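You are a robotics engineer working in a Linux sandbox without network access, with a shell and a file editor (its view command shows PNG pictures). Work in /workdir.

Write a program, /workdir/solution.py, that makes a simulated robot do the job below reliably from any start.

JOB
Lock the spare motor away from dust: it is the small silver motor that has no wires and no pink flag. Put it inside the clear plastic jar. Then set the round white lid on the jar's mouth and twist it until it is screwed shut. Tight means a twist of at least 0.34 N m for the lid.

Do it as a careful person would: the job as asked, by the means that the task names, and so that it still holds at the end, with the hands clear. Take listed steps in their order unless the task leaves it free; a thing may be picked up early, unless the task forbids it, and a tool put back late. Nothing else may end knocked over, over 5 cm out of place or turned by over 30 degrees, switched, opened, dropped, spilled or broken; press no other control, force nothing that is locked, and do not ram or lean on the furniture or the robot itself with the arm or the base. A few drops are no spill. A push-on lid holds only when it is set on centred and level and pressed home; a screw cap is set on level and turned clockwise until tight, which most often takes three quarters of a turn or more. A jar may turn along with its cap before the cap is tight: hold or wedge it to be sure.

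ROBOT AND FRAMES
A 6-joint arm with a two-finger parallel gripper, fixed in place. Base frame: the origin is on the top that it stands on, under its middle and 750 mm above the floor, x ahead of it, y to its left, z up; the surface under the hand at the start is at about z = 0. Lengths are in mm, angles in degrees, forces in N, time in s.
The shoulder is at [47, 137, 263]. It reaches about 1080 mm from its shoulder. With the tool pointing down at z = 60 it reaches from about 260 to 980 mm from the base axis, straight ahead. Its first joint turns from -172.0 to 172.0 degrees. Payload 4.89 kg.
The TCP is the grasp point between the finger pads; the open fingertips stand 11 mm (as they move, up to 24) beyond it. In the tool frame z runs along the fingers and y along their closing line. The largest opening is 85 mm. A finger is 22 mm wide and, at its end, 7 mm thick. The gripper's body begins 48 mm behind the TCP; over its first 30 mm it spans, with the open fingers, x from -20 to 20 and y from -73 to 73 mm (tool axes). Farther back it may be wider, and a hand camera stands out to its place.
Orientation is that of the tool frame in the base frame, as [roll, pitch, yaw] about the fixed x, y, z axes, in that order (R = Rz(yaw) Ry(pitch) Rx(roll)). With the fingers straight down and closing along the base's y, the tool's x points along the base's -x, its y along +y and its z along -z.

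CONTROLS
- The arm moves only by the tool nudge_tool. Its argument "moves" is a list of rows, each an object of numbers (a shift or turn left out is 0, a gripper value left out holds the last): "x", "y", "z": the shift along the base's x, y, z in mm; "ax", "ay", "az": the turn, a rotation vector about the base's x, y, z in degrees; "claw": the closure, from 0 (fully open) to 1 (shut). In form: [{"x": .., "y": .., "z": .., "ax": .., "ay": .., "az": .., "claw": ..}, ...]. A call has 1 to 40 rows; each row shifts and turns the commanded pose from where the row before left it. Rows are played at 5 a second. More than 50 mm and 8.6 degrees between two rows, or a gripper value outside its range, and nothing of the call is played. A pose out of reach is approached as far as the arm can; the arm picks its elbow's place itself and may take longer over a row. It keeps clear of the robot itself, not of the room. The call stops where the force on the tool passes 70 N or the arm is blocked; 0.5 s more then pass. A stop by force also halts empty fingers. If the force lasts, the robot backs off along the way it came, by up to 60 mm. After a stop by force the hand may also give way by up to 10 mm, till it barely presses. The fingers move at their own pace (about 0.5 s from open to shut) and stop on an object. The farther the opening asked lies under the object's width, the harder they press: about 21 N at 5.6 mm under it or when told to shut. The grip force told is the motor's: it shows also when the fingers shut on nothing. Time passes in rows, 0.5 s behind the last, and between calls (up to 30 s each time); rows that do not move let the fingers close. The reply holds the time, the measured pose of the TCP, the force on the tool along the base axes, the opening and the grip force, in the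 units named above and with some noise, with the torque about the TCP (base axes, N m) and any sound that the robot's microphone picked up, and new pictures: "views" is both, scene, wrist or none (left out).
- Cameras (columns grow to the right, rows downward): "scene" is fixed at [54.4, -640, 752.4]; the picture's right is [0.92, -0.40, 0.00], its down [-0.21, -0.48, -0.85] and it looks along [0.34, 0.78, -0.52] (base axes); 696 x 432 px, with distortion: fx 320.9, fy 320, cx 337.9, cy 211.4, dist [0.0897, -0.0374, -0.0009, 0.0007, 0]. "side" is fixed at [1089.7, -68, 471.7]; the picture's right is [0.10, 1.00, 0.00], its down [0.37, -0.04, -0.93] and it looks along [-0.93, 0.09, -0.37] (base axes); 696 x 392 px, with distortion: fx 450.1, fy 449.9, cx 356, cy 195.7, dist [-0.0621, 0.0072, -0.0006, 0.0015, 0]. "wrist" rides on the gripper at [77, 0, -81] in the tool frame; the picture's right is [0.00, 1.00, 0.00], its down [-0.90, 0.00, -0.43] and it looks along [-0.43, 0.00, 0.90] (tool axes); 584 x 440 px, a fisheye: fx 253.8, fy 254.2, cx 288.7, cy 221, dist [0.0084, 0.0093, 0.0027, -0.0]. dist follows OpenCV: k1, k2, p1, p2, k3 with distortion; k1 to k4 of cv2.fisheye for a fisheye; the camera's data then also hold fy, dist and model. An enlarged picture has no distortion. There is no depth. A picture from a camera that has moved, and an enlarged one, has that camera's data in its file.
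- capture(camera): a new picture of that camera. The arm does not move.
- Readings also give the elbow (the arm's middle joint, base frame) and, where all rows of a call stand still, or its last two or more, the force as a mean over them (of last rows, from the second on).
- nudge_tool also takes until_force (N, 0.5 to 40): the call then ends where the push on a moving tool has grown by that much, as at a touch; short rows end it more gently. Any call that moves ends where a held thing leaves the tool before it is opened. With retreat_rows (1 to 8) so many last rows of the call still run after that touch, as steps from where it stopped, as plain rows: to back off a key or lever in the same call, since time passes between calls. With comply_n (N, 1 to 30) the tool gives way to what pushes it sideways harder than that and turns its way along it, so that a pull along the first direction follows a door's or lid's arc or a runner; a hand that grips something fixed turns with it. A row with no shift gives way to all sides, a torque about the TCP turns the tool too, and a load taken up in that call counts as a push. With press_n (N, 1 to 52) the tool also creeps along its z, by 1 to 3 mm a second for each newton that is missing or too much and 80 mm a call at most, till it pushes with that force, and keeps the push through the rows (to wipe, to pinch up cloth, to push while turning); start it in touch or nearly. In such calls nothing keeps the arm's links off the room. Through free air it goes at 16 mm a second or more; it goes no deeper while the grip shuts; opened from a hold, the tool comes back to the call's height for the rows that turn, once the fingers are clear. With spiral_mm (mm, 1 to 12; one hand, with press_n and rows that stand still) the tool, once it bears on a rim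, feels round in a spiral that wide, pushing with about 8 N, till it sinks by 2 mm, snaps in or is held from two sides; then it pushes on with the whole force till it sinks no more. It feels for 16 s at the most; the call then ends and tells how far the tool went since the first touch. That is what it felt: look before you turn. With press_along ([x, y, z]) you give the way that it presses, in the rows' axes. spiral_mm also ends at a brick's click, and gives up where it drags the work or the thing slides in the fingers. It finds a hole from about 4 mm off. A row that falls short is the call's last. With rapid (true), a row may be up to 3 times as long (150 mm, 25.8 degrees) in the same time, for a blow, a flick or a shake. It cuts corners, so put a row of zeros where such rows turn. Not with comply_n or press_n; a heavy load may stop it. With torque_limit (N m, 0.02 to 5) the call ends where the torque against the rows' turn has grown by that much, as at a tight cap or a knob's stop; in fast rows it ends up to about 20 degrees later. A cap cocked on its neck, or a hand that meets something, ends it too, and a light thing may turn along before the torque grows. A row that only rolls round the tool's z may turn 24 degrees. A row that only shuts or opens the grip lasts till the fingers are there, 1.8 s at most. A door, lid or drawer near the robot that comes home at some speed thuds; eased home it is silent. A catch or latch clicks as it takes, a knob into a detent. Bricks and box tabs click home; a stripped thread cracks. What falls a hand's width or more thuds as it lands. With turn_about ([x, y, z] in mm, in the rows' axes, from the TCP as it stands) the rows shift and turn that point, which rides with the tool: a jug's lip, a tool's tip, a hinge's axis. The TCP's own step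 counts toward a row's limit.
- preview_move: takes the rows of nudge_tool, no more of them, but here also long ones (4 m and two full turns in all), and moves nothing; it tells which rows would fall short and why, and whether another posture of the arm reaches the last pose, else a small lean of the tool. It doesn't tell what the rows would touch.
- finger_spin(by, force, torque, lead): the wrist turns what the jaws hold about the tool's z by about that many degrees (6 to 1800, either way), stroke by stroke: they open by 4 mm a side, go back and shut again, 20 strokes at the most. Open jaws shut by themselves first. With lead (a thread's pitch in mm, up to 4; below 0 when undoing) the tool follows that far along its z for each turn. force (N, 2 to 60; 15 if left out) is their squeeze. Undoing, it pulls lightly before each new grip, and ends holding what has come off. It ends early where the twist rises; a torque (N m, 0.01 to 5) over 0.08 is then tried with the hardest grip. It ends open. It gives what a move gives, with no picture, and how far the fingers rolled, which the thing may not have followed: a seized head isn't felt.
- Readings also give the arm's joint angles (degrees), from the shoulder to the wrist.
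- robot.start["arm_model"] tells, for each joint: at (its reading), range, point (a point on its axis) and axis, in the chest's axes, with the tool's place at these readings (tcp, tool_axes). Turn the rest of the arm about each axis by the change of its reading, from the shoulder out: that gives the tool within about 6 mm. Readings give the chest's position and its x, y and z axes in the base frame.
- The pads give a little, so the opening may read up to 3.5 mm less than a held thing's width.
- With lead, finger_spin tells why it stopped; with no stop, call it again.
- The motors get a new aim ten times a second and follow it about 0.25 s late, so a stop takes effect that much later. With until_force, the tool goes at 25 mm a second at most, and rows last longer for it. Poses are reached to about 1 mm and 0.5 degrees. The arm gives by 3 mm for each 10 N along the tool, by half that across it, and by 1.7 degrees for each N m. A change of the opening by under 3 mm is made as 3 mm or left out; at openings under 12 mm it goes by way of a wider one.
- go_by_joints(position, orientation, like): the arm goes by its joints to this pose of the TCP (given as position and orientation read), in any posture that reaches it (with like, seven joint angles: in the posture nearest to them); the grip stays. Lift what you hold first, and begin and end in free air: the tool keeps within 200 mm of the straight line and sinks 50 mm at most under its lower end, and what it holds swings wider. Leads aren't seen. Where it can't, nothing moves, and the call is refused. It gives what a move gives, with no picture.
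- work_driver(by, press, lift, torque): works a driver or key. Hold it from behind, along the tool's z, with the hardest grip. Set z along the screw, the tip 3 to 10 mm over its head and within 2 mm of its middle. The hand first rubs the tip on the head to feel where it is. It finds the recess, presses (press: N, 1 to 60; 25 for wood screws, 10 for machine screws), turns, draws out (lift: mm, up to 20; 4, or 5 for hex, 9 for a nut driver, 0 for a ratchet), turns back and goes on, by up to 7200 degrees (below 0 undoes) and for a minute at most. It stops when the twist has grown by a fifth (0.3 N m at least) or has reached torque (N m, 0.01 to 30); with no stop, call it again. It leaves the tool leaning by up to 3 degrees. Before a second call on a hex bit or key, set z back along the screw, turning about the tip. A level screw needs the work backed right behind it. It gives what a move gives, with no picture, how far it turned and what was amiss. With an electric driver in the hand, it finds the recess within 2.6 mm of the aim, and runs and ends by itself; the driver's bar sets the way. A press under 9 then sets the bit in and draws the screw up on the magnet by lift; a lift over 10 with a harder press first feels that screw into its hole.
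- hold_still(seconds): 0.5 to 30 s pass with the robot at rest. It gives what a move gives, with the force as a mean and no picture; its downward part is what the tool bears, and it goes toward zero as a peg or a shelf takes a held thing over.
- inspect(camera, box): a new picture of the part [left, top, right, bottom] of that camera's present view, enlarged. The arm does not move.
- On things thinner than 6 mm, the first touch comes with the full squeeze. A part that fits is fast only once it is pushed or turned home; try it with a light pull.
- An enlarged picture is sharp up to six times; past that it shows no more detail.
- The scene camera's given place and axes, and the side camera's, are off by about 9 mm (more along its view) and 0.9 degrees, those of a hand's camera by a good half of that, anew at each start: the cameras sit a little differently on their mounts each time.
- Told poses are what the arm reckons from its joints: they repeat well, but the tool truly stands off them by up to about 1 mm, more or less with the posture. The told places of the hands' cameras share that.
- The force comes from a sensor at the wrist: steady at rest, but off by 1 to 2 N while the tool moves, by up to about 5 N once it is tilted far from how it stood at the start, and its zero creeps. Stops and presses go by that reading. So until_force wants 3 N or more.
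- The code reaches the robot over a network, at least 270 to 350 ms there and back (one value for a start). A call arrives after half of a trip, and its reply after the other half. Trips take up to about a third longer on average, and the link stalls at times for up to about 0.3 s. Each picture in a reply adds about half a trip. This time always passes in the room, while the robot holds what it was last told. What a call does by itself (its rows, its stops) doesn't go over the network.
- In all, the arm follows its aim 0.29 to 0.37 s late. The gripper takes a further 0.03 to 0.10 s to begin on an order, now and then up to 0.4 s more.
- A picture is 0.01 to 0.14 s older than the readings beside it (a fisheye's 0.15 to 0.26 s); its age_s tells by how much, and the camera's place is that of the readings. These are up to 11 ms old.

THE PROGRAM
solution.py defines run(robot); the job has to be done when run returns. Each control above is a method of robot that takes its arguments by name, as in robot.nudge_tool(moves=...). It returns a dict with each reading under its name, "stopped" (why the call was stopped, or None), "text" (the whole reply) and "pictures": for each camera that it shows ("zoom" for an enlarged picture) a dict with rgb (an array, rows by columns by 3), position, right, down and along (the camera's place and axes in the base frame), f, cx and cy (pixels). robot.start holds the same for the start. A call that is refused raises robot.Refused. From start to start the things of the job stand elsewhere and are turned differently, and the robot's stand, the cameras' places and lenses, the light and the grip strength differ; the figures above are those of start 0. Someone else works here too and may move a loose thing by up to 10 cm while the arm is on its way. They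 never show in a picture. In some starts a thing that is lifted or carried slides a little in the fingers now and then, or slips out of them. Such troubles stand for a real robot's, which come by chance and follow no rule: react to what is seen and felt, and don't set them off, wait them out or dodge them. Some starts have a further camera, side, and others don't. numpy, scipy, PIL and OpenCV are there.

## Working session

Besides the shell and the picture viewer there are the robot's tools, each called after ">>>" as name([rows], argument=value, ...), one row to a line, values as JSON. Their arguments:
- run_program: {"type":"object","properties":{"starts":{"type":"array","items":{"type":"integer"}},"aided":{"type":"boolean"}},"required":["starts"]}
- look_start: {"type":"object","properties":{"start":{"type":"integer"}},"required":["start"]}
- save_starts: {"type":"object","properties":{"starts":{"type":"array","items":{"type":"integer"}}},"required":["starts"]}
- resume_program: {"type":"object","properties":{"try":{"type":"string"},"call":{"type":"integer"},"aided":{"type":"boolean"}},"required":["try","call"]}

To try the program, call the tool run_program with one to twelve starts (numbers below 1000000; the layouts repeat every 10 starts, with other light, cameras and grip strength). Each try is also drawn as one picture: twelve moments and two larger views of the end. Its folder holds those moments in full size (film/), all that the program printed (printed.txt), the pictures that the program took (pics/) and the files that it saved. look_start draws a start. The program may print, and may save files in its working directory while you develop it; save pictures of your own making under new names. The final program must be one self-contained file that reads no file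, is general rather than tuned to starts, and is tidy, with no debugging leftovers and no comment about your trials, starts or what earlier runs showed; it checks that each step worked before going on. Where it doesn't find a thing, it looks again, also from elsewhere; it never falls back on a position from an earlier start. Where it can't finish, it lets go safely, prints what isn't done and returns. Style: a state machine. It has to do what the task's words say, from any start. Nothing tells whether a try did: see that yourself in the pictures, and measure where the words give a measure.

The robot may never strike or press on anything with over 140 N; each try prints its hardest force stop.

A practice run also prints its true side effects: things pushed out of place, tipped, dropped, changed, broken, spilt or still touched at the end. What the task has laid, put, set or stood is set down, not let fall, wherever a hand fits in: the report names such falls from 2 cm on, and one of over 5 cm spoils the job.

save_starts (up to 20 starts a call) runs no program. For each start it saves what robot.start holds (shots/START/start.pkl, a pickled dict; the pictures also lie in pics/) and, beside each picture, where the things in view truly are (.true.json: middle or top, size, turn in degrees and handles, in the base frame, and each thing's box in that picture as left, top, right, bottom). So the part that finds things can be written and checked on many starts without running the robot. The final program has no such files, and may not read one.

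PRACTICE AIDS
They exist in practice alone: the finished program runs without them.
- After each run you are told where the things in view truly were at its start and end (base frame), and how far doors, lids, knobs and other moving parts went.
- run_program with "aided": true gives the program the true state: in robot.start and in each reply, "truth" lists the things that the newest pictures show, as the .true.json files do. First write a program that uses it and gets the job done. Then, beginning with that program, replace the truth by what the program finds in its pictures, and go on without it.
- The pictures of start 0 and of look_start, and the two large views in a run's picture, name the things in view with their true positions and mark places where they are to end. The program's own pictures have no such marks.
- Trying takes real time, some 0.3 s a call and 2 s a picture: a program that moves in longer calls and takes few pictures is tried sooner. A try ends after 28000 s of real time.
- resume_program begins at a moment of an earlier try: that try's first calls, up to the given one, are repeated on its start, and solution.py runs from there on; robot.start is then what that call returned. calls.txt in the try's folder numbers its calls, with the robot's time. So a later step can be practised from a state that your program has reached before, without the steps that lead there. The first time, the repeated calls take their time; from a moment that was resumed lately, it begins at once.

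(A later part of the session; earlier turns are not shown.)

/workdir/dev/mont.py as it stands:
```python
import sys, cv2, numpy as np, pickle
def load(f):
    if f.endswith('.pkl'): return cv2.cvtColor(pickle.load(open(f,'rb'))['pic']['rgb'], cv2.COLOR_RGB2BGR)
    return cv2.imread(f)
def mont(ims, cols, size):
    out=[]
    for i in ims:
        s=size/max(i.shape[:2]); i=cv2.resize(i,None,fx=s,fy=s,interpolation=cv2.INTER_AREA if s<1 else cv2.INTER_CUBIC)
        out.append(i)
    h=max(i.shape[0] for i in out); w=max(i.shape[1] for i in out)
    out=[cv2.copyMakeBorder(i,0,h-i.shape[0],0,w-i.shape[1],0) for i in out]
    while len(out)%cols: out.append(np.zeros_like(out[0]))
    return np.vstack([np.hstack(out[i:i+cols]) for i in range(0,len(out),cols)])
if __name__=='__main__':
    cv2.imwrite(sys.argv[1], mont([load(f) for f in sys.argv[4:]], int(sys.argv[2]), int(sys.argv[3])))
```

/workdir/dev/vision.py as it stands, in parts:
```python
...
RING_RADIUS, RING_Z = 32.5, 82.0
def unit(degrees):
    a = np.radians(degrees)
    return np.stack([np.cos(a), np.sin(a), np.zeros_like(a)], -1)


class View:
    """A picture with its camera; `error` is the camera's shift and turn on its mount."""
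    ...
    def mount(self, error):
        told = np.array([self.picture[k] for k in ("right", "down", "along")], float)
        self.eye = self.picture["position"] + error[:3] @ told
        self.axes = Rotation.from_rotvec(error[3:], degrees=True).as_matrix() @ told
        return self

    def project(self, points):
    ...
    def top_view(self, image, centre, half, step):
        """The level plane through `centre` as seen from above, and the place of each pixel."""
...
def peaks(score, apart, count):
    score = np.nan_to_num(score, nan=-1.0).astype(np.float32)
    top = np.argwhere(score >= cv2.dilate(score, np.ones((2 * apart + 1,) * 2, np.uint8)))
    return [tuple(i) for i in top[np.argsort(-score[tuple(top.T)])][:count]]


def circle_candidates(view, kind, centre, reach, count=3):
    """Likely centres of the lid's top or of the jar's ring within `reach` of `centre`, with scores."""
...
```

View /workdir/v/a1.png

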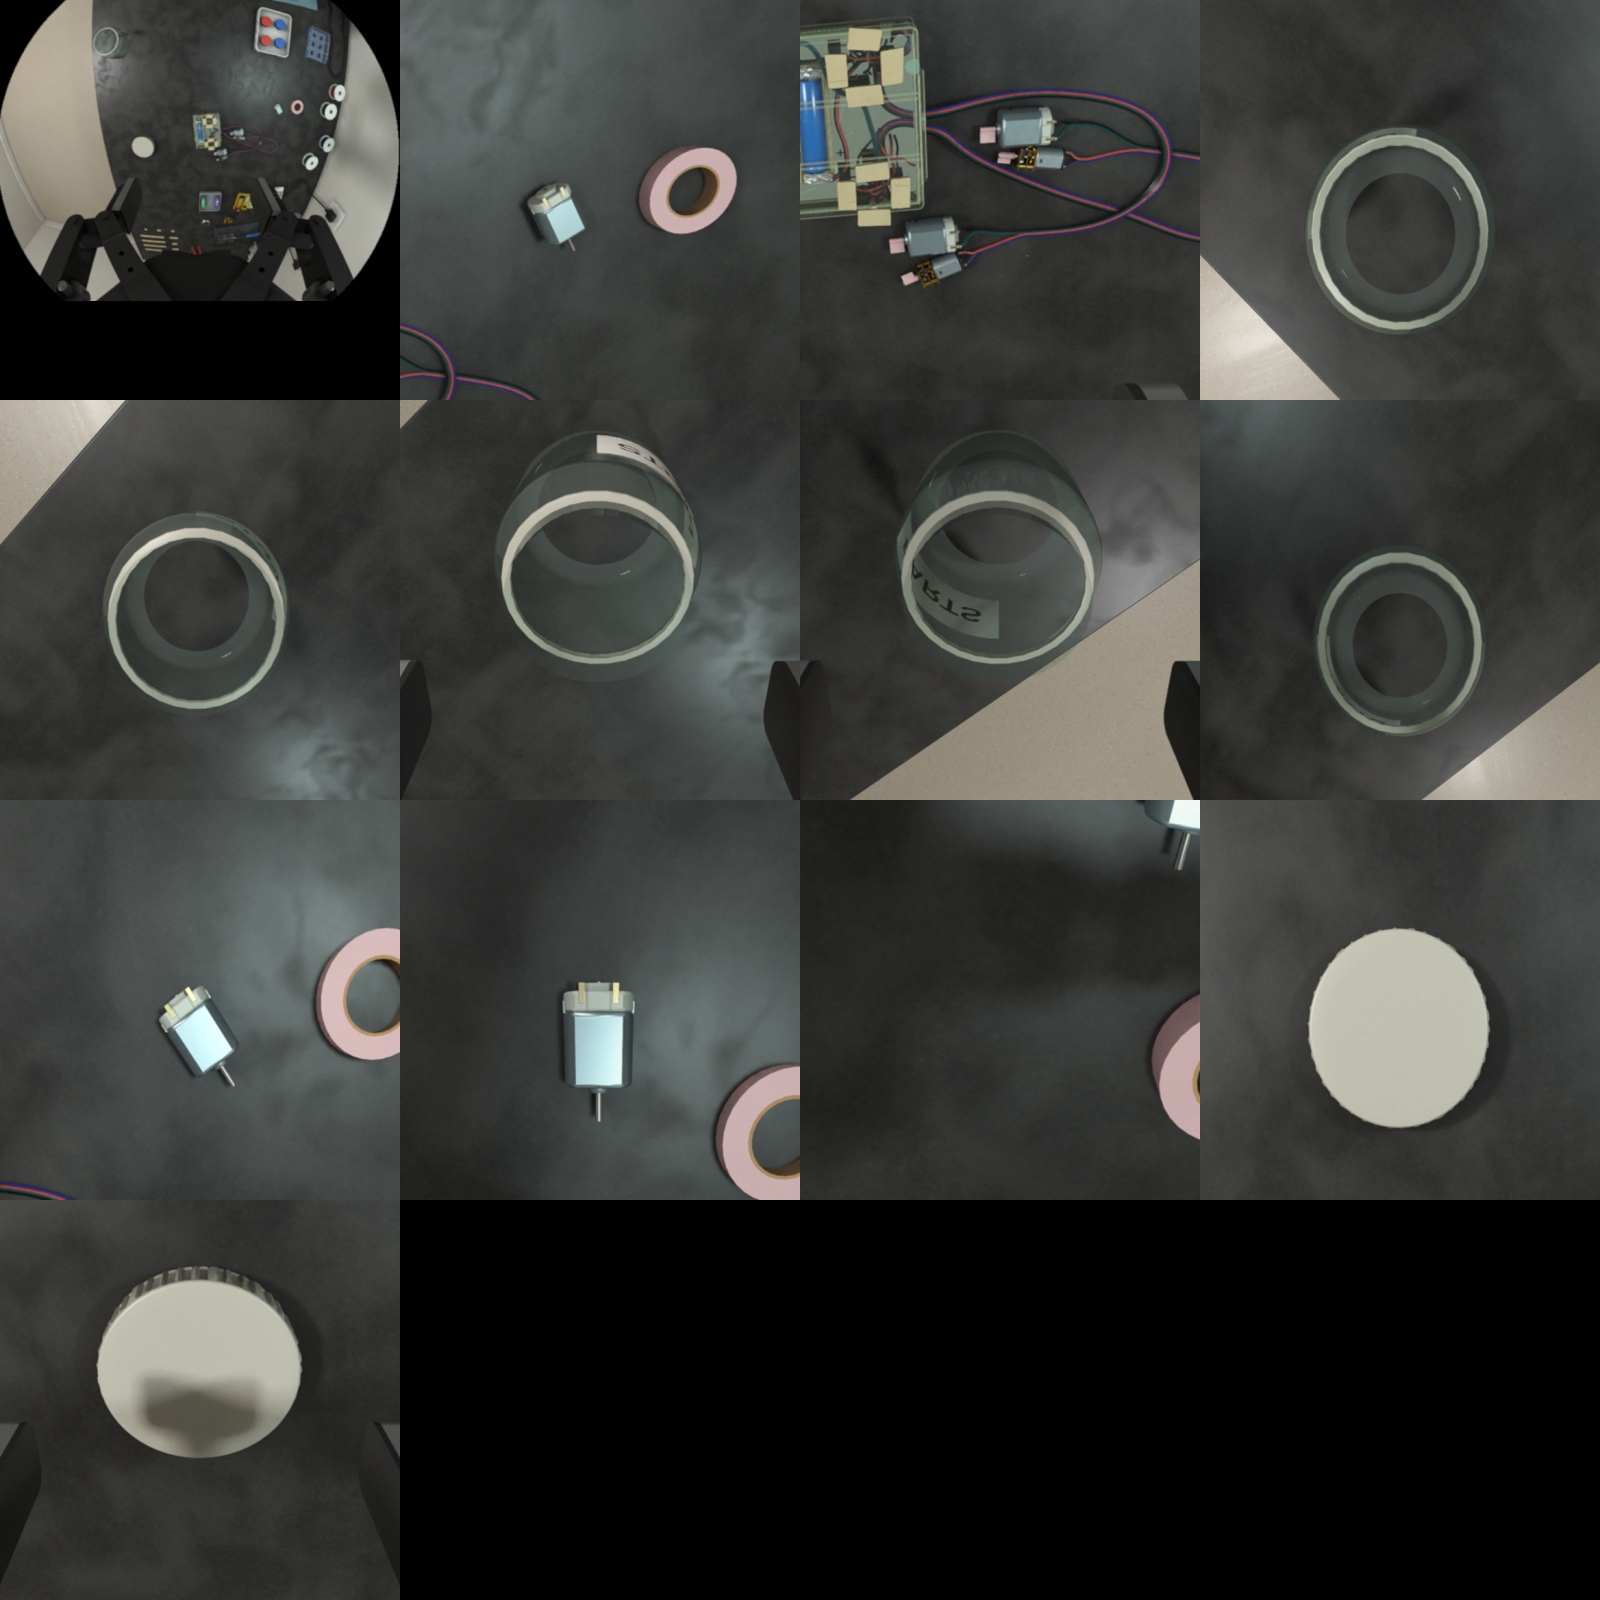

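```bash
cd /workdir && python3 - <<'E'
import json,glob,pickle,numpy as np
for s in range(20):
    T={}
    for f in glob.glob(f'shots/{s}/pics/*.true.json'):
        d=json.load(open(f))
        for t in (d['things'] if isinstance(d,dict) and 'things' in d else d):
            if isinstance(t,dict): T[t['name']]=t
    st=pickle.load(open(f'shots/{s}/start.pkl','rb'))
    print(s,[ (n[:5],T[n].get('centre'),T[n].get('yaw')) for n in ('spare motor','parts jar','lid') if n in T], st['position'], st['chest position'] if 'chest position' in st else '')
print(list(T))
E
ls runs/003_start0/*.pkl runs/002_start0/*.pkl
```

```text
0 [('spare', [369.0, 73.0, 8.0], -39.0), ('parts', [299.0, -161.0, 49.0], -100.0)] [593.0, 185.7, 325.7] [0.1, 0.1, 262.9]
1 [('spare', [456.0, 73.0, 8.0], 145.0), ('parts', [462.0, -311.0, 49.0], 84.0), ('lid', [650.0, -210.0, 8.0], 0.0)] [508.4, -101.0, 387.4] [0.1, 0.1, 263.0]
2 [('spare', [479.0, 185.0, 8.0], -55.0), ('parts', [300.0, -260.0, 49.0], -90.0), ('lid', [600.0, -210.0, 8.0], 0.0)] [394.7, -394.6, 351.0] [-0.1, 0.1, 263.0]
3 [('spare', [488.0, 1.0, 8.0], -21.0), ('parts', [321.0, -109.0, 49.0], 9.0), ('lid', [650.0, -210.0, 8.0], 0.0)] [530.2, -240.6, 414.9] [0.2, -0.3, 262.9]
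4 [('spare', [409.0, 59.0, 8.0], -59.0), ('parts', [287.0, -205.0, 49.0], -3.0)] [319.7, -402.4, 373.3] [0.0, 0.0, 263.0]
5 [('spare', [486.0, 54.0, 8.0], -19.0), ('parts', [369.0, -205.0, 49.0], -147.0)] [537.7, 94.5, 349.9] [0.1, 0.1, 262.9]
6 [('spare', [419.0, -58.0, 8.0], 84.0), ('parts', [256.0, -213.0, 49.0], 57.0)] [238.7, -467.8, 332.2] [-0.0, -0.1, 262.8]
7 [('spare', [375.0, -50.0, 8.0], -137.0), ('parts', [364.0, -214.0, 49.0], -103.0)] [481.1, 171.8, 391.1] [0.0, 0.0, 263.0]
8 [('spare', [536.0, -90.0, 8.0], 168.0), ('parts', [425.0, -214.0, 49.0], -95.0)] [432.9, 125.9, 389.8] [0.2, 0.0, 263.0]
9 [('spare', [408.0, 184.0, 8.0], -58.0), ('parts', [276.0, -206.0, 49.0], 12.0), ('lid', [600.0, -210.0, 8.0], 0.0)] [384.9, -220.8, 332.5] [0.0, -0.2, 263.2]
10 [('spare', [369.0, 73.0, 8.0], -39.0), ('parts', [299.0, -161.0, 49.0], -100.0), ('lid', [600.0, -210.0, 8.0], 0.0)] [303.5, -351.7, 312.7] [0.1, -0.0, 263.0]
11 [('spare', [456.0, 73.0, 8.0], 145.0), ('parts', [462.0, -311.0, 49.0], 84.0)] [265.2, -364.0, 371.4] [0.1, -0.0, 262.9]
12 [('spare', [479.0, 185.0, 8.0], -55.0), ('parts', [300.0, -260.0, 49.0], -90.0), ('lid', [600.0, -210.0, 8.0], 0.0)] [387.0, -275.3, 344.2] [-0.1, 0.1, 263.2]
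13 [('spare', [488.0, 1.0, 8.0], -21.0), ('parts', [321.0, -109.0, 49.0], 9.0)] [501.1, 174.1, 416.5] [-0.1, -0.1, 262.9]
14 [('spare', [409.0, 59.0, 8.0], -59.0), ('parts', [287.0, -205.0, 49.0], -3.0), ('lid', [650.0, -210.0, 8.0], 0.0)] [535.5, -86.6, 350.7] [-0.0, 0.0, 263.0]
15 [('spare', [486.0, 54.0, 8.0], -19.0), ('parts', [369.0, -205.0, 49.0], -147.0)] [277.2, -452.4, 372.4] [-0.0, 0.1, 263.0]
16 [('spare', [419.0, -58.0, 8.0], 84.0), ('parts', [256.0, -213.0, 49.0], 57.0)] [234.3, -515.9, 346.0] [-0.2, 0.0, 263.1]
17 [('spare', [375.0, -50.0, 8.0], -137.0), ('parts', [364.0, -214.0, 49.0], -103.0)] [433.4, 129.6, 401.0] [-0.1, 0.0, 263.0]
18 [('spare', [536.0, -90.0, 8.0], 168.0), ('parts', [425.0, -214.0, 49.0], -95.0)] [443.8, 75.2, 351.1] [-0.1, -0.2, 263.1]
19 [('spare', [408.0, 184.0, 8.0], -58.0), ('parts', [276.0, -206.0, 49.0], 12.0), ('lid', [600.0, -210.0, 8.0], 0.0)] [496.4, -123.1, 377.6] [0.1, 0.1, 262.9]
['spare motor', 'parts jar', 'left pad reverse key', 'left pad outer key', 'left pad inner key', 'left pad forward key', 'remote control lid', 'right pad reverse key', 'right pad inner key', 'lithium cell', 'right pad outer key', 'right pad forward key', 'remote control', 'lid', 'near small motor', 'far small motor']
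runs/002_start0/d001_survey.pkl
runs/002_start0/d002_motor_full.pkl
runs/002_start0/d003_motor_zoom.pkl
runs/002_start0/d004_jar_full.pkl
runs/002_start0/d005_jar_zoom.pkl
runs/002_start0/d006_jarside_full.pkl
runs/002_start0/d007_jarside_zoom.pkl
runs/002_start0/d008_jarscene_full.pkl
runs/002_start0/d009_jarscene_zoom.pkl
runs/002_start0/d010_lid_full.pkl
runs/002_start0/d011_lid_zoom.pkl
runs/002_start0/d012_lidscene_full.pkl
runs/002_start0/d013_lidscene_zoom.pkl
runs/002_start0/d014_claw0.2_full.pkl
runs/002_start0/d015_claw0.2_zoom.pkl
runs/002_start0/d016_claw0.5_full.pkl
runs/002_start0/d017_claw0.5_zoom.pkl
runs/002_start0/d018_claw0.76_full.pkl
runs/002_start0/d019_claw0.76_zoom.pkl
runs/002_start0/d020_claw1.0_full.pkl
runs/002_start0/d021_claw1.0_zoom.pkl
runs/003_start0/d001_held_full.pkl
runs/003_start0/d002_held_zoom.pkl
runs/003_start0/d003_overjar.pkl
runs/003_start0/d004_injar_zoom.pkl
runs/003_start0/d005_injar2_zoom.pkl
runs/003_start0/d006_after.pkl
runs/003_start0/d007_lidheld.pkl
runs/003_start0/d008_lidon_zoom.pkl
```

```bash
cd /workdir && python3 dev/mont.py v/a2.png 3 480 runs/003_start0/d00[1-3]*.pkl runs/003_start0/d00[6-8]*.pkl
```

```text
(no output)
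```

View /workdir/v/a2.png

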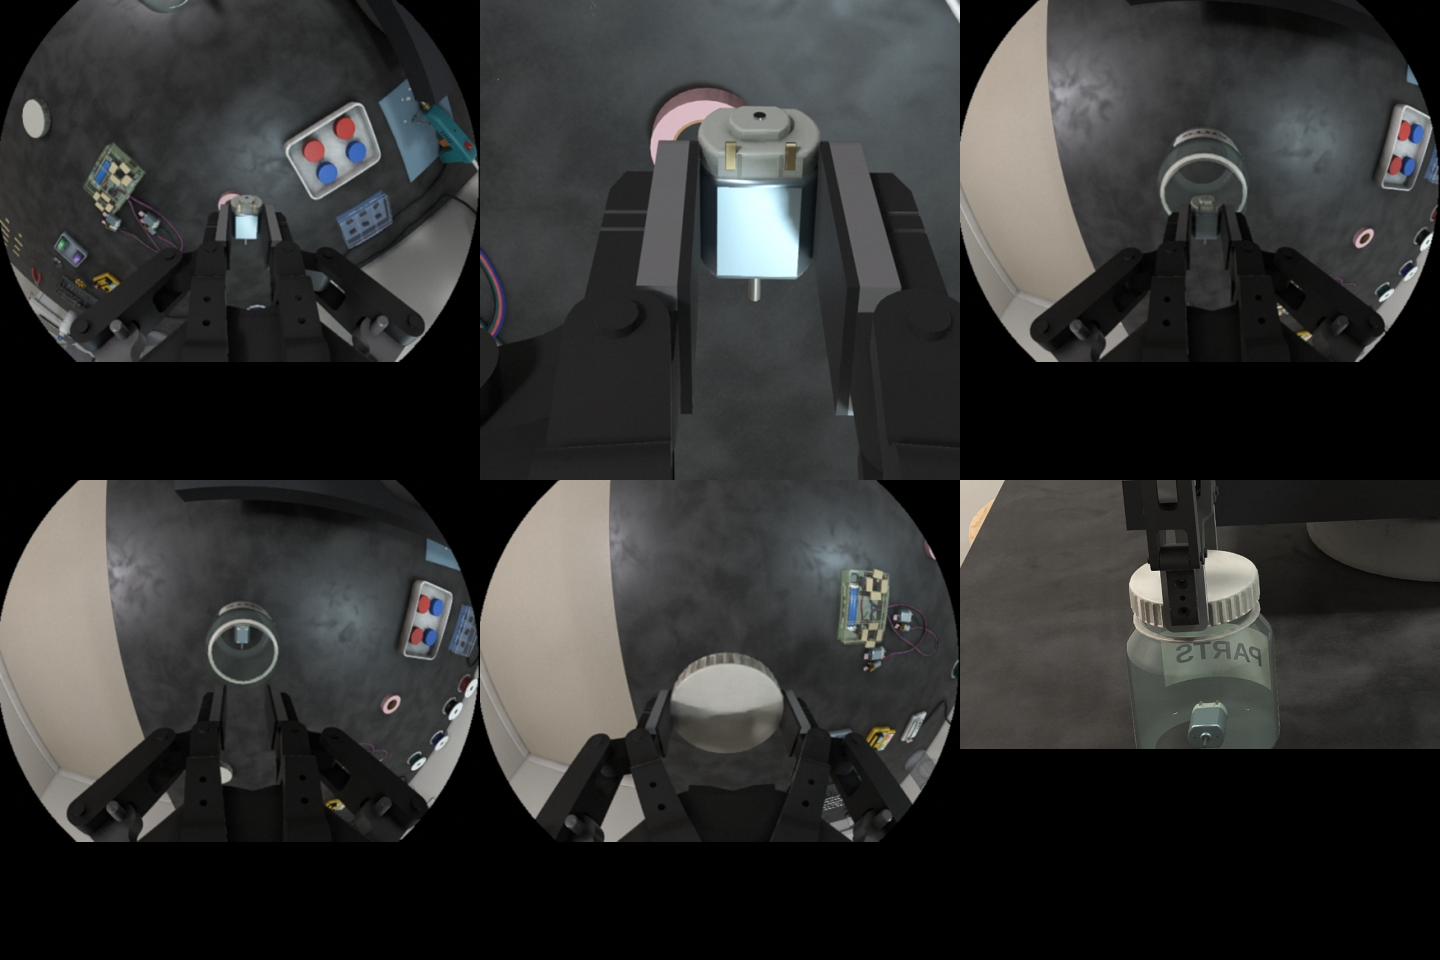

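```bash
cd /workdir && cat > dev/motor.py <<'E'
from vision import *

TABLE, SIDE, TOP, CAP, SHAFT = range(1, 6)
MOTOR_WIDTH, MOTOR_HEIGHT = 20.0, 15.0


def motor_parts():
    """The motor as convex parts (label, corners), the lowest first; x runs along the shaft."""
    turn = np.radians(np.arange(0, 360, 15))
    section = np.stack([10 * np.cos(turn), 7.5 + np.clip(10 * np.sin(turn), -7.5, 7.5)], -1)

    def prism(start, end, outline):
        return np.array([[x, y, z] for x in (start, end) for y, z in outline])

    axis, flat = [0, 7.5], [[-6.4, MOTOR_HEIGHT], [6.4, MOTOR_HEIGHT]]
    return [(SHAFT, prism(12.5, 23, (section - axis) * 0.1 + axis)),
            (CAP, prism(-14.5, -12.5, (section - axis) * 0.5 + axis)),
            (CAP, prism(-12.5, -7.5, section)),
            (SIDE, prism(-7.5, 12.5, section)),
            (CAP, prism(-12.5, -7.5, flat)),
            (TOP, prism(-7.0, 12.0, flat))]


def motor_stencil(eye, yaw, step, half):
    """Labels of the motor's parts and of the bench round it, as seen from `eye` on the level of its top."""
    labels = np.zeros((2 * half + 1,) * 2, np.uint8)
    turn = Rotation.from_euler("z", yaw, degrees=True)
    for label, corners in motor_parts():
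        corners = turn.apply(corners)
        seen = eye + (corners - eye) * (eye[2] - MOTOR_HEIGHT) / (eye[2] - corners[:, 2:])
        hull = cv2.convexHull(np.rint((seen[:, 1::-1] / step + half) * 16).astype(np.int32))
        cv2.fillConvexPoly(labels, hull, label, shift=4)
    gap = cv2.distanceTransform((labels == 0).astype(np.uint8), cv2.DIST_L2, 3) * step
    labels[(labels == 0) & (gap < 6)] = TABLE
    return labels


def match_motor(view, centre, reach, yaws, step):
    """The pose within `reach` of `centre` in which the motor's parts explain the picture best."""
    half = int(38 / step)
    top, points = view.top_view(view.grey, centre + [0, 0, MOTOR_HEIGHT], reach + half * step, step)
    top = np.nan_to_num(top - np.nanmedian(top))
    best = (-1.0, centre, 0.0)
    for yaw in yaws:
        labels = motor_stencil(view.eye - centre, yaw, step, half)
        masks = np.float32([labels == k for k in range(1, 6)])
        area = masks.sum(axis=(1, 2))[:, None, None] + 1e-3
        mean = np.array([cv2.matchTemplate(top, mask, cv2.TM_CCORR) for mask in masks]) / area
        overall = (mean * area).sum(axis=0) / area.sum()
        variance = cv2.matchTemplate(top ** 2, masks.sum(axis=0), cv2.TM_CCORR) / area.sum() - overall ** 2
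        explained = (area * (mean - overall) ** 2).sum(axis=0) / area.sum()
        score = explained / (variance + 0.005) * np.clip((mean[CAP - 1] - mean[TABLE - 1]) / 0.3, 0, 1)
        i, j = np.unravel_index(np.argmax(score), score.shape)
        if score[i, j] > best[0]:
            best = (float(score[i, j]), points[i + half, j + half] - [0, 0, MOTOR_HEIGHT], yaw)
            match_motor.m = mean[:, i, j] - mean[0, i, j]
    return best


def fit_motor(view, centre, reach):
    _, centre, yaw = match_motor(view, centre, reach, np.arange(0, 360, 10), 1.0)
    return match_motor(view, centre, 2.0, yaw + np.arange(-8, 9, 2), 0.4)


def small_blobs(view, centre, reach, count):
    step = 1.5
    pad = int(30 / step)
    top, points = view.top_view(view.grey, centre + [0, 0, 11], reach + pad * step, step)
    core = cv2.GaussianBlur(top, None, 4 / step)
    soft = cv2.GaussianBlur(top, None, 2 / step)
    size = len(top) - 2 * pad
    round_it = np.array([soft[i:i + size, j:j + size] for i, j, _ in np.rint(23 * unit(np.arange(0, 360, 22.5)) / step).astype(int) + pad])
    score = core[pad:pad + size, pad:pad + size] - round_it.mean(axis=0) - 2.5 * round_it.std(axis=0)
    return [(float(score[i, j]), points[i + pad, j + pad] - [0, 0, 11]) for i, j in peaks(score, int(18 / step), count)]
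E
cat > dev/t2.py <<'E'
import sys,glob,pickle,json,time; sys.path.insert(0,'dev')
from motor import *
np.set_printoptions(precision=2,suppress=True)
for s in (1,2,3,4):
    d=pickle.load(open(glob.glob(f'runs/015_start{s}/*survey.pkl')[0],'rb')); v=View(d['pic'])
    M=np.array(d['truth']['spare motor']['centre']); M[2]=0; my=d['truth']['spare motor']['yaw']
    c=small_blobs(v,np.array([500,0,0.]),330,6)
    print(s,M,(my+90)%360,[(round(a,2),b[:2].round().tolist(), round(fit_motor(v,b,8)[0],2)) for a,b in c])
    for tag in ('mfar','m0','m1','m2','wired'):
        d=pickle.load(open(glob.glob(f'runs/015_start{s}/*{tag}.pkl')[0],'rb')); v=View(d['pic'])
        for name in (['spare motor'] if tag!='wired' else ['near small motor','far small motor']):
            M=np.array(d['truth'][name]['centre']); M[2]=0
            t=time.time(); r=fit_motor(v,M,14); print('   ',tag,round(r[0],2),r[1]-M,(r[2]-d['truth'][name]['yaw']-90+180)%360-180,match_motor.m,round(time.time()-t,2))
E
python3 dev/t2.py
```

```text
1 [456.  73.   0.] 235.0 [(0.71, [455.0, 74.0], 0.81), (0.4, [804.0, 270.0], 0.55), (0.24, [665.0, 36.0], 0.55), (0.21, [604.0, 80.0], 0.55), (0.07, [630.0, 144.0], 0.26), (0.04, [560.0, -129.0], 0.05)]
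    mfar 0.72 [-0.8  1.2  0. ] 1.0 [ 0.   -0.1   1.03  0.72  0.16] 0.24
    m0 0.83 [ 1.6 -0.   0. ] 1.0 [0.   0.1  0.94 0.83 0.23] 0.24
    m1 0.7 [2.4 2.  0. ] -179.0 [ 0.    0.38  1.07  0.77 -0.32] 0.23
    m2 0.72 [-0.2 -1.8  0. ] 1.0 [ 0.   -0.1   0.99  0.73  0.04] 0.22
    wired 0.47 [-2.6 -0.   0. ] -172.0 [ 0.    0.4   0.92  0.66 -0.37] 0.24
    wired 0.47 [-2.  -2.8  0. ] 2.0 [0.   0.24 0.88 0.93 0.84] 0.23
2 [479. 185.   0.] 35.0 [(0.77, [476.0, 177.0], 0.82), (0.31, [550.0, 69.0], 0.54), (0.25, [754.0, 238.0], 0.61), (0.2, [610.0, 27.0], 0.57), (0.07, [576.0, 132.0], 0.21), (0.04, [508.0, -135.0], 0.05)]
    mfar 0.65 [-3.  -9.4  0. ] 179.0 [0.   0.29 1.04 0.48 0.02] 0.24
    m0 0.77 [ 0.8 -0.6  0. ] -1.0 [ 0.   -0.02  0.93  0.68  0.19] 0.24
    m1 0.68 [ 0.6 -0.   0. ] -1.0 [0.   0.02 0.95 0.41 0.22] 0.26
    m2 0.47 [  7. -13.   0.] -168.0 [ 0.   -0.11 -0.11  0.71 -0.11] 0.26
    wired 0.52 [-8.2 -9.   0. ] -172.0 [ 0.    0.37  0.94  0.68 -0.3 ] 0.23
    wired 0.5 [ -6. -12.   0.] 2.0 [0.   0.17 0.9  0.88 0.79] 0.23
3 [488.   1.   0.] 69.0 [(0.72, [480.0, -4.0], 0.85), (0.27, [599.0, 78.0], 0.51), (0.23, [660.0, 33.0], 0.51), (0.12, [286.0, -154.0], 0.36), (0.08, [323.0, -156.0], 0.46), (0.06, [652.0, 195.0], 0.19)]
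    mfar 0.82 [-6.   0.2  0. ] 1.0 [0.   0.3  1.04 0.91 0.42] 0.24
    m0 0.84 [-4.4 -0.   0. ] 1.0 [0.   0.28 1.03 0.95 0.4 ] 0.23
    m1 0.78 [-2.  -4.6  0. ] -1.0 [0.   0.46 1.01 1.19 0.38] 0.24
    m2 0.62 [-2.  -3.8  0. ] 177.0 [ 0.    0.31  1.05  0.65 -0.68] 0.24
    wired 0.47 [-6.2 -3.   0. ] -174.0 [ 0.    0.41  0.94  0.7  -0.36] 0.24
    wired 0.47 [-6.  -4.6  0. ] 2.0 [0.   0.33 0.92 0.95 0.97] 0.25
4 [409.  59.   0.] 31.0 [(0.66, [401.0, 58.0], 0.82), (0.35, [599.0, 75.0], 0.6), (0.18, [659.0, 32.0], 0.53), (0.09, [280.0, -198.0], 0.39), (0.06, [670.0, 320.0], 0.42), (0.04, [236.0, -198.0], 0.49)]
    mfar 0.69 [-5.8  0.6  0. ] -1.0 [0.   0.16 1.15 0.76 0.39] 0.25
    m0 0.81 [-5.8  0.6  0. ] -1.0 [0.   0.2  1.   0.86 0.41] 0.25
    m1 0.83 [-4.6 -2.6  0. ] -1.0 [0.   0.19 0.98 0.89 0.37] 0.25
    m2 0.7 [-6.2 -4.2  0. ] 179.0 [ 0.    0.37  1.09  0.64 -0.45] 0.24
    wired 0.47 [-9.2 -5.4  0. ] -172.0 [ 0.    0.39  0.95  0.69 -0.35] 0.24
    wired 0.47 [-8.  -6.8  0. ] 2.0 [0.   0.28 0.93 0.94 0.95] 0.24
```

```bash
cd /workdir && cat > dev/t3.py <<'E'
import sys,glob,pickle,json,time; sys.path.insert(0,'dev')
from motor import *
from mont import mont
ims=[]
for s in (1,2,3,4):
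    for tag in ('mfar','m0','m1','m2'):
        d=pickle.load(open(glob.glob(f'runs/015_start{s}/*{tag}.pkl')[0],'rb')); v=View(d['pic'])
        T=d['truth']['spare motor']; M=np.array(T['centre']); M[2]=0
        _,c,y=match_motor(v,M,14,[T['yaw']+90],0.4)
        st=0.15; h=int(30/st)
        top,_=v.top_view(d['pic']['rgb'].astype(np.float32),c+[0,0,15],h*st,st)
        im=np.nan_to_num(top).clip(0,255).astype(np.uint8)[...,::-1].copy()
        L=motor_stencil(v.eye-c,y,st,h)[:im.shape[0],:im.shape[1]]
        e=(cv2.morphologyEx(L,cv2.MORPH_GRADIENT,np.ones((2,2),np.uint8))>0)
        im[e]=(0,0,255); ims.append(im)
cv2.imwrite('v/a3.png',mont(ims,4,380))
E
python3 dev/t3.py
```

```text
(no output)
```

View /workdir/v/a3.png

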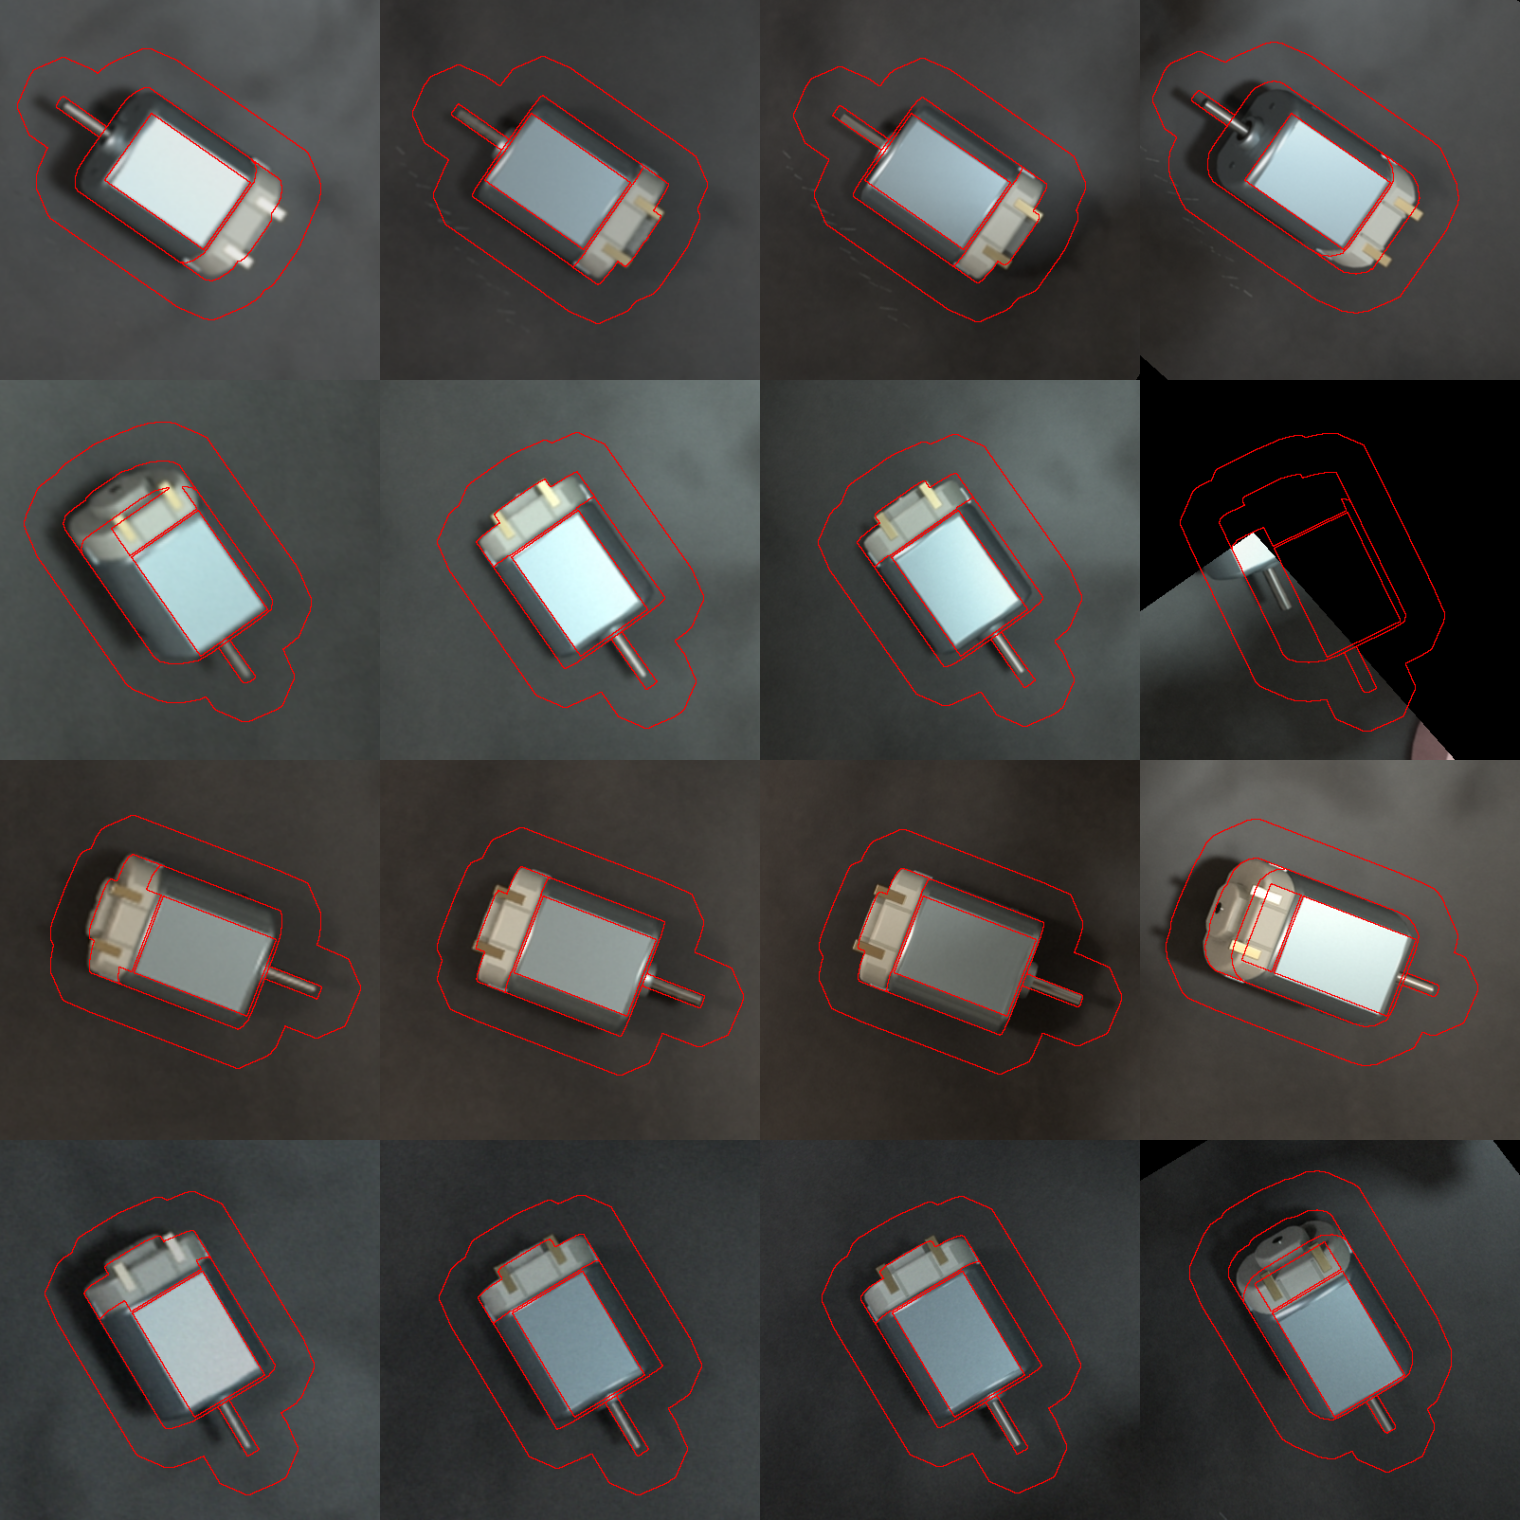

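```bash
cd /workdir && python3 - <<'E'
s=open('dev/motor.py').read()
a=s.index('def motor_parts'); b=s.index('def match_motor')
s=s[:a]+'''def motor_stencil(eye, yaw, step, half):
    """Labels of the motor's parts and of the bench round it, as seen from `eye` on the level of its top."""
    round_it = 10 * unit(np.arange(0, 360, 15))
    section = np.clip(round_it[:, :2], [-10, -7.5], [10, 7.5])
    parts = [(CAP, -14.5, -12.5, 0.5 * section), (CAP, -12.5, -7.5, section),
             (SIDE, -7.5, 12.5, section), (SHAFT, 12.5, 22.5, 0.1 * round_it[:, :2])]
    parts.sort(key=lambda part: -np.abs(np.clip(eye @ unit(yaw), part[1], part[2]) - eye @ unit(yaw)))
    parts.append((TOP, -7.2, 11.8, [(-6.4, 7.5), (6.4, 7.5)]))
    labels = np.zeros((2 * half + 1,) * 2, np.uint8)
    for label, start, end, outline in parts:
        corners = about_z(yaw).apply([[x, y, z + 7.5] for x in (start, end) for y, z in outline])
        seen = eye + (corners - eye) * (eye[2] - MOTOR_HEIGHT) / (eye[2] - corners[:, 2:])
        hull = cv2.convexHull(np.rint((seen[:, 1::-1] / step + half) * 16).astype(np.int32))
        cv2.fillConvexPoly(labels, hull, label, shift=4)
    gap = cv2.distanceTransform((labels == 0).astype(np.uint8), cv2.DIST_L2, 3) * step
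    labels[(labels == 0) & (gap < 6)] = TABLE
    return labels


def about_z(degrees):
    return Rotation.from_euler("z", degrees, degrees=True)


'''+s[b:]
s=s.replace("top = np.nan_to_num(top - np.nanmedian(top))","top = np.clip(np.nan_to_num(top - np.nanmedian(top)), -0.15, 0.9)")
s=s.replace("""    _, centre, yaw = match_motor(view, centre, reach, np.arange(0, 360, 10), 1.0)
    return match_motor(view, centre, 2.0, yaw + np.arange(-8, 9, 2), 0.4)""","""    _, centre, yaw = match_motor(view, centre, reach, np.arange(0, 360, 10), 1.0)
    return match_motor(view, centre, 4.0, yaw + np.add.outer([0, 180], np.arange(-8, 9, 2)).ravel(), 0.4)""")
open('dev/motor.py','w').write(s)
E
python3 dev/t2.py
```

```text
1 [456.  73.   0.] 235.0 [(0.71, [455.0, 74.0], 0.81), (0.4, [804.0, 270.0], 0.69), (0.24, [665.0, 36.0], 0.6), (0.21, [604.0, 80.0], 0.55), (0.07, [630.0, 144.0], 0.27), (0.04, [560.0, -129.0], 0.05)]
    mfar 0.83 [-0.6  1.   0. ] 1.0 [ 0.   -0.05  0.88  0.64  0.17] 0.35
    m0 0.87 [ 2. -0.  0.] 1.0 [0.   0.12 0.9  0.77 0.25] 0.4
    m1 0.76 [1.6 0.6 0. ] 1.0 [0.   0.16 0.81 0.73 0.29] 0.39
    m2 0.76 [-0.  -1.6  0. ] 1.0 [ 0.   -0.02  0.8   0.64  0.12] 0.36
    wired 0.5 [5.8 5.8 0. ] 100.0 [ 0.    0.12  0.6   0.65 -0.17] 0.34
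    wired 0.53 [-2. -3.  0.] 2.0 [0.   0.18 0.77 0.71 0.66] 0.35
2 [479. 185.   0.] 35.0 [(0.77, [476.0, 177.0], 0.82), (0.31, [550.0, 69.0], 0.55), (0.25, [754.0, 238.0], 0.53), (0.2, [610.0, 27.0], 0.57), (0.07, [576.0, 132.0], 0.2), (0.04, [508.0, -135.0], 0.05)]
    mfar 0.78 [-3.2 -9.6  0. ] -1.0 [0.   0.1  0.91 0.54 0.16] 0.36
    m0 0.8 [ 0.8 -0.6  0. ] 1.0 [ 0.   -0.01  0.81  0.66  0.26] 0.36
    m1 0.69 [2.4 1.  0. ] -1.0 [ 0.   -0.01  0.73  0.63  0.19] 0.36
    m2 0.44 [  7. -13.   0.] -170.0 [ 0.   -0.1  -0.11  0.57 -0.12] 0.34
    wired 0.57 [ -8. -11.   0.] 4.0 [0.   0.24 0.76 0.68 0.77] 0.34
    wired 0.56 [ -6. -12.   0.] 2.0 [0.   0.12 0.79 0.68 0.68] 0.35
3 [488.   1.   0.] 69.0 [(0.72, [480.0, -4.0], 0.87), (0.27, [599.0, 78.0], 0.53), (0.23, [660.0, 33.0], 0.54), (0.12, [286.0, -154.0], 0.45), (0.08, [323.0, -156.0], 0.46), (0.06, [652.0, 195.0], 0.14)]
    mfar 0.88 [-6. -0.  0.] 1.0 [0.   0.23 0.96 0.79 0.42] 0.35
    m0 0.89 [-4.4 -0.   0. ] -1.0 [0.   0.25 0.96 0.85 0.34] 0.34
    m1 0.88 [-2.  -4.6  0. ] -1.0 [0.   0.32 0.85 0.93 0.36] 0.35
    m2 0.75 [-2.  -3.4  0. ] -1.0 [ 0.   -0.02  0.81  0.54  0.26] 0.35
    wired 0.51 [-5.8 -4.6  0. ] 4.0 [0.   0.28 0.73 0.66 0.79] 0.34
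    wired 0.54 [-6. -5.  0.] 2.0 [0.   0.21 0.78 0.72 0.72] 0.35
4 [409.  59.   0.] 31.0 [(0.66, [401.0, 58.0], 0.82), (0.35, [599.0, 75.0], 0.6), (0.18, [659.0, 32.0], 0.54), (0.09, [280.0, -198.0], 0.4), (0.06, [670.0, 320.0], 0.35), (0.04, [236.0, -198.0], 0.48)]
    mfar 0.82 [-5.8  0.6  0. ] -1.0 [0.   0.02 0.9  0.59 0.26] 0.32
    m0 0.86 [-5.4  0.6  0. ] -1.0 [0.   0.16 0.9  0.81 0.36] 0.31
    m1 0.85 [-4.6 -2.6  0. ] -1.0 [0.   0.18 0.85 0.78 0.36] 0.31
    m2 0.74 [-6.6 -4.6  0. ] -1.0 [0.   0.17 0.83 0.51 0.35] 0.31
    wired 0.52 [-8.8 -7.   0. ] 4.0 [0.   0.27 0.74 0.64 0.8 ] 0.32
    wired 0.55 [-8. -7.  0.] 2.0 [0.   0.19 0.79 0.7  0.74] 0.31
```

```bash
cd /workdir && cat > dev/hand.py <<'E'
from motor import *

FULL_OPENING = 85.0
CAMERA_AHEAD = 77.0
UP = np.array([0.0, 0.0, 1.0])


def attitude(yaw, tilt=0.0):
    """The tool pointing down, leant back by `tilt` about its closing line and turned by `yaw`."""
    return Rotation.from_euler("yz", [180 + tilt, yaw], degrees=True)


def arm_heading(position):
    """The angle of the arm's first joint with the wrist over this position."""
    radius = max(np.hypot(*position[:2]), 200.0)
    return np.degrees(np.arctan2(position[1], position[0]) - np.arcsin(135 / radius))


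def nearest(angle, to, period=360):
    return to + (angle - to + period / 2) % period - period / 2


class Hand:
    """The arm, its gripper and its camera."""

    def __init__(self, robot):
        self.robot = robot
        self.note(robot.start)
        self.mount_error = np.zeros(6)
        picture = robot.start["pictures"]["wrist"]
        self.lens = dict(picture)
        self.mount = {key: self.rotation.inv().apply(picture[key]) for key in ("right", "down", "along")}
        self.mount_place = self.rotation.inv().apply(picture["position"] - self.position)

    def note(self, reading):
        self.reading = reading
        self.position = np.array(reading["position"], float)
        self.rotation = Rotation.from_euler("xyz", reading["orientation"], degrees=True)
        self.opening = reading["opening"]
        joints = reading["joint angles"]
        closing_line = self.rotation.apply([0, 1, 0])
        self.yaw = nearest(np.degrees(np.arctan2(-closing_line[0], closing_line[1])), joints[0] - joints[-1])
        pointing = self.rotation.apply(UP)
        self.tilt = np.degrees(np.arctan2(-pointing @ unit(self.yaw), -pointing[2]))
        return reading["stopped"]

    def play(self, rows, **options):
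        for first in range(0, len(rows), 40):
            if self.note(self.robot.nudge_tool(moves=rows[first:first + 40], **options)):
                break
        return self.reading["stopped"]

    def move(self, position, yaw=None, tilt=0.0, opening=None, step=45.0, **options):
        """Go along a straight line; returns why the robot stopped early, if it did."""
        yaw = self.yaw if yaw is None else yaw
        shift = np.asarray(position, float) - self.position
        amiss = (attitude(self.yaw, self.tilt).inv() * self.rotation).as_rotvec()
        swing = np.hypot(yaw - self.yaw, tilt - self.tilt) + np.degrees(np.linalg.norm(amiss))
        count = int(max(np.linalg.norm(shift) / step, swing / 8.4)) + 1
        rows, before = [], self.rotation
        for share in np.arange(1, count + 1) / count:
            after = attitude(self.yaw + share * (yaw - self.yaw), self.tilt + share * (tilt - self.tilt))
            after = after * Rotation.from_rotvec(amiss * (1 - share))
            turn = (after * before.inv()).as_rotvec(degrees=True)
            rows.append(dict(zip(("x", "y", "z", "ax", "ay", "az"), map(float, [*shift / count, *turn]))))
            before = after
        if opening is not None:
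            rows[0]["claw"] = 1 - opening / FULL_OPENING
        return self.play(rows + ([] if options else [{}]), **options)

    def look(self, target=None, half=60.0):
        """The hand camera's whole picture, or an enlarged one of `half` mm round `target`."""
        if target is None:
            return View(self.robot.capture(camera="wrist")["pictures"]["wrist"], self.mount_error)
        self.lens.update({key: self.rotation.apply(axis) for key, axis in self.mount.items()},
                         position=self.position + self.rotation.apply(self.mount_place))
        whole = View(self.lens, self.mount_error)
        u, v = whole.project(target)
        size = self.lens["f"] * half / np.linalg.norm(target - whole.eye)
        height, width = whole.grey.shape
        box = np.clip([u - size, v - size, u + size, v + size], 0, [width, height, width, height])
        return View(self.robot.inspect(camera="wrist", box=[int(b) for b in box])["pictures"]["zoom"], self.mount_error)
E
cat > dev/spy.py <<'E'


import pickle


class Spy:
    """Development wrapper: logs calls and saves pictures with the truth."""

    def __init__(self, robot):
        self.robot, self.start, self.Refused = robot, robot.start, robot.Refused
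        self.n, self.truth, self.tag, self.last = 0, {}, 'pic', robot.start
        self.log = open('log.txt', 'w')
        self.keep(robot.start)

    def keep(self, r):
        tr = r.get('truth')
        if tr:
            for t in (tr['things'] if isinstance(tr, dict) and 'things' in tr else tr):
                if isinstance(t, dict):
                    self.truth[t['name']] = t

    def __getattr__(self, name):
        def call(**k):
            r = getattr(self.robot, name)(**k)
            self.keep(r)
            self.n += 1
            if 'position' in r:
                self.last = r
                o = {a: b for a, b in k.items() if a not in ('moves', 'turn_about')}
                print(self.n, self.tag, name, len(k.get('moves', [])), o, 't', r['time'], 'p', r['position'], 'o', r['orientation'], 'F', r['contact_force'], 'Tz', r['wrist_torque'][2], 'w', r['opening'], r['grip_force'], 'j6', r['joint angles'][-1], r['stopped'] or '', '| ' + r['text'][r['text'].find('ound') - 1:][:100] if 'ound' in r['text'] else '', file=self.log, flush=True)
            for pic in (r.get('pictures') or {}).values():
                pickle.dump(dict(pic=pic, last={a: b for a, b in self.last.items() if a != 'pictures'}, truth=self.truth, args=k), open(f'd{self.n:03d}_{self.tag}.pkl', 'wb'))
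            return r
        return call
E
cat > dev/collect.py <<'E'


def run(robot):
    robot = Spy(robot); h = Hand(robot)
    print(robot.start['orientation'], round(h.yaw, 1), round(h.tilt, 1))
    h.move([470, -50, 380], 0); robot.tag = 'survey'; v = h.look()
    lid = circle_candidates(v, 'lid', np.array([500, -20, 15.]), 420)[0][1]
    jar = circle_candidates(v, 'ring', np.array([500, -20, RING_Z]), 420)[0][1]
    robot.tag = 'cand'
    for sc, c in small_blobs(v, np.array([500, 0, 0.]), 350, 4): h.look(c + [0, 0, 8], 60)
    for tag, c in (('lid', lid), ('ring', jar)):
        robot.tag = tag; a = arm_heading(c)
        for yaw, z, ahead in ((0, 230, 77), (-120, 230, 0), (-120, 135, 0), (0, 135, 0), (120, 135, 0), (120, 150, 77)):
            h.move([*(c + ahead * unit(a + yaw))[:2], z], a + yaw); h.look(c, 62)
        h.move(h.position + [0, 0, 80], 0)
E
cat > dev/build.sh <<'E'
#!/bin/bash
# usage: build.sh part1 part2 ... -> solution.py
cd /workdir/dev; cat "$@" | grep -vE '^from (vision|motor|hand|job) import' > ../solution.py
E
chmod +x dev/build.sh; dev/build.sh vision.py motor.py hand.py spy.py collect.py; python3 -c "
import sys; sys.path.insert(0,'dev')
from hand import *
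print(attitude(30,0).as_euler('xyz',degrees=True), (Rotation.from_euler('z',30,degrees=True)*Rotation.from_euler('y',76,degrees=True)*Rotation.from_euler('xyz',[180,0,180],degrees=True)*attitude(30,76).inv()).magnitude(), attitude(0,76).apply(UP))"
```

```text
[-1.80000000e+02  2.54444375e-14 -1.50000000e+02] 2.528653280971043e-16 [-0.97029573  0.         -0.2419219 ]
```

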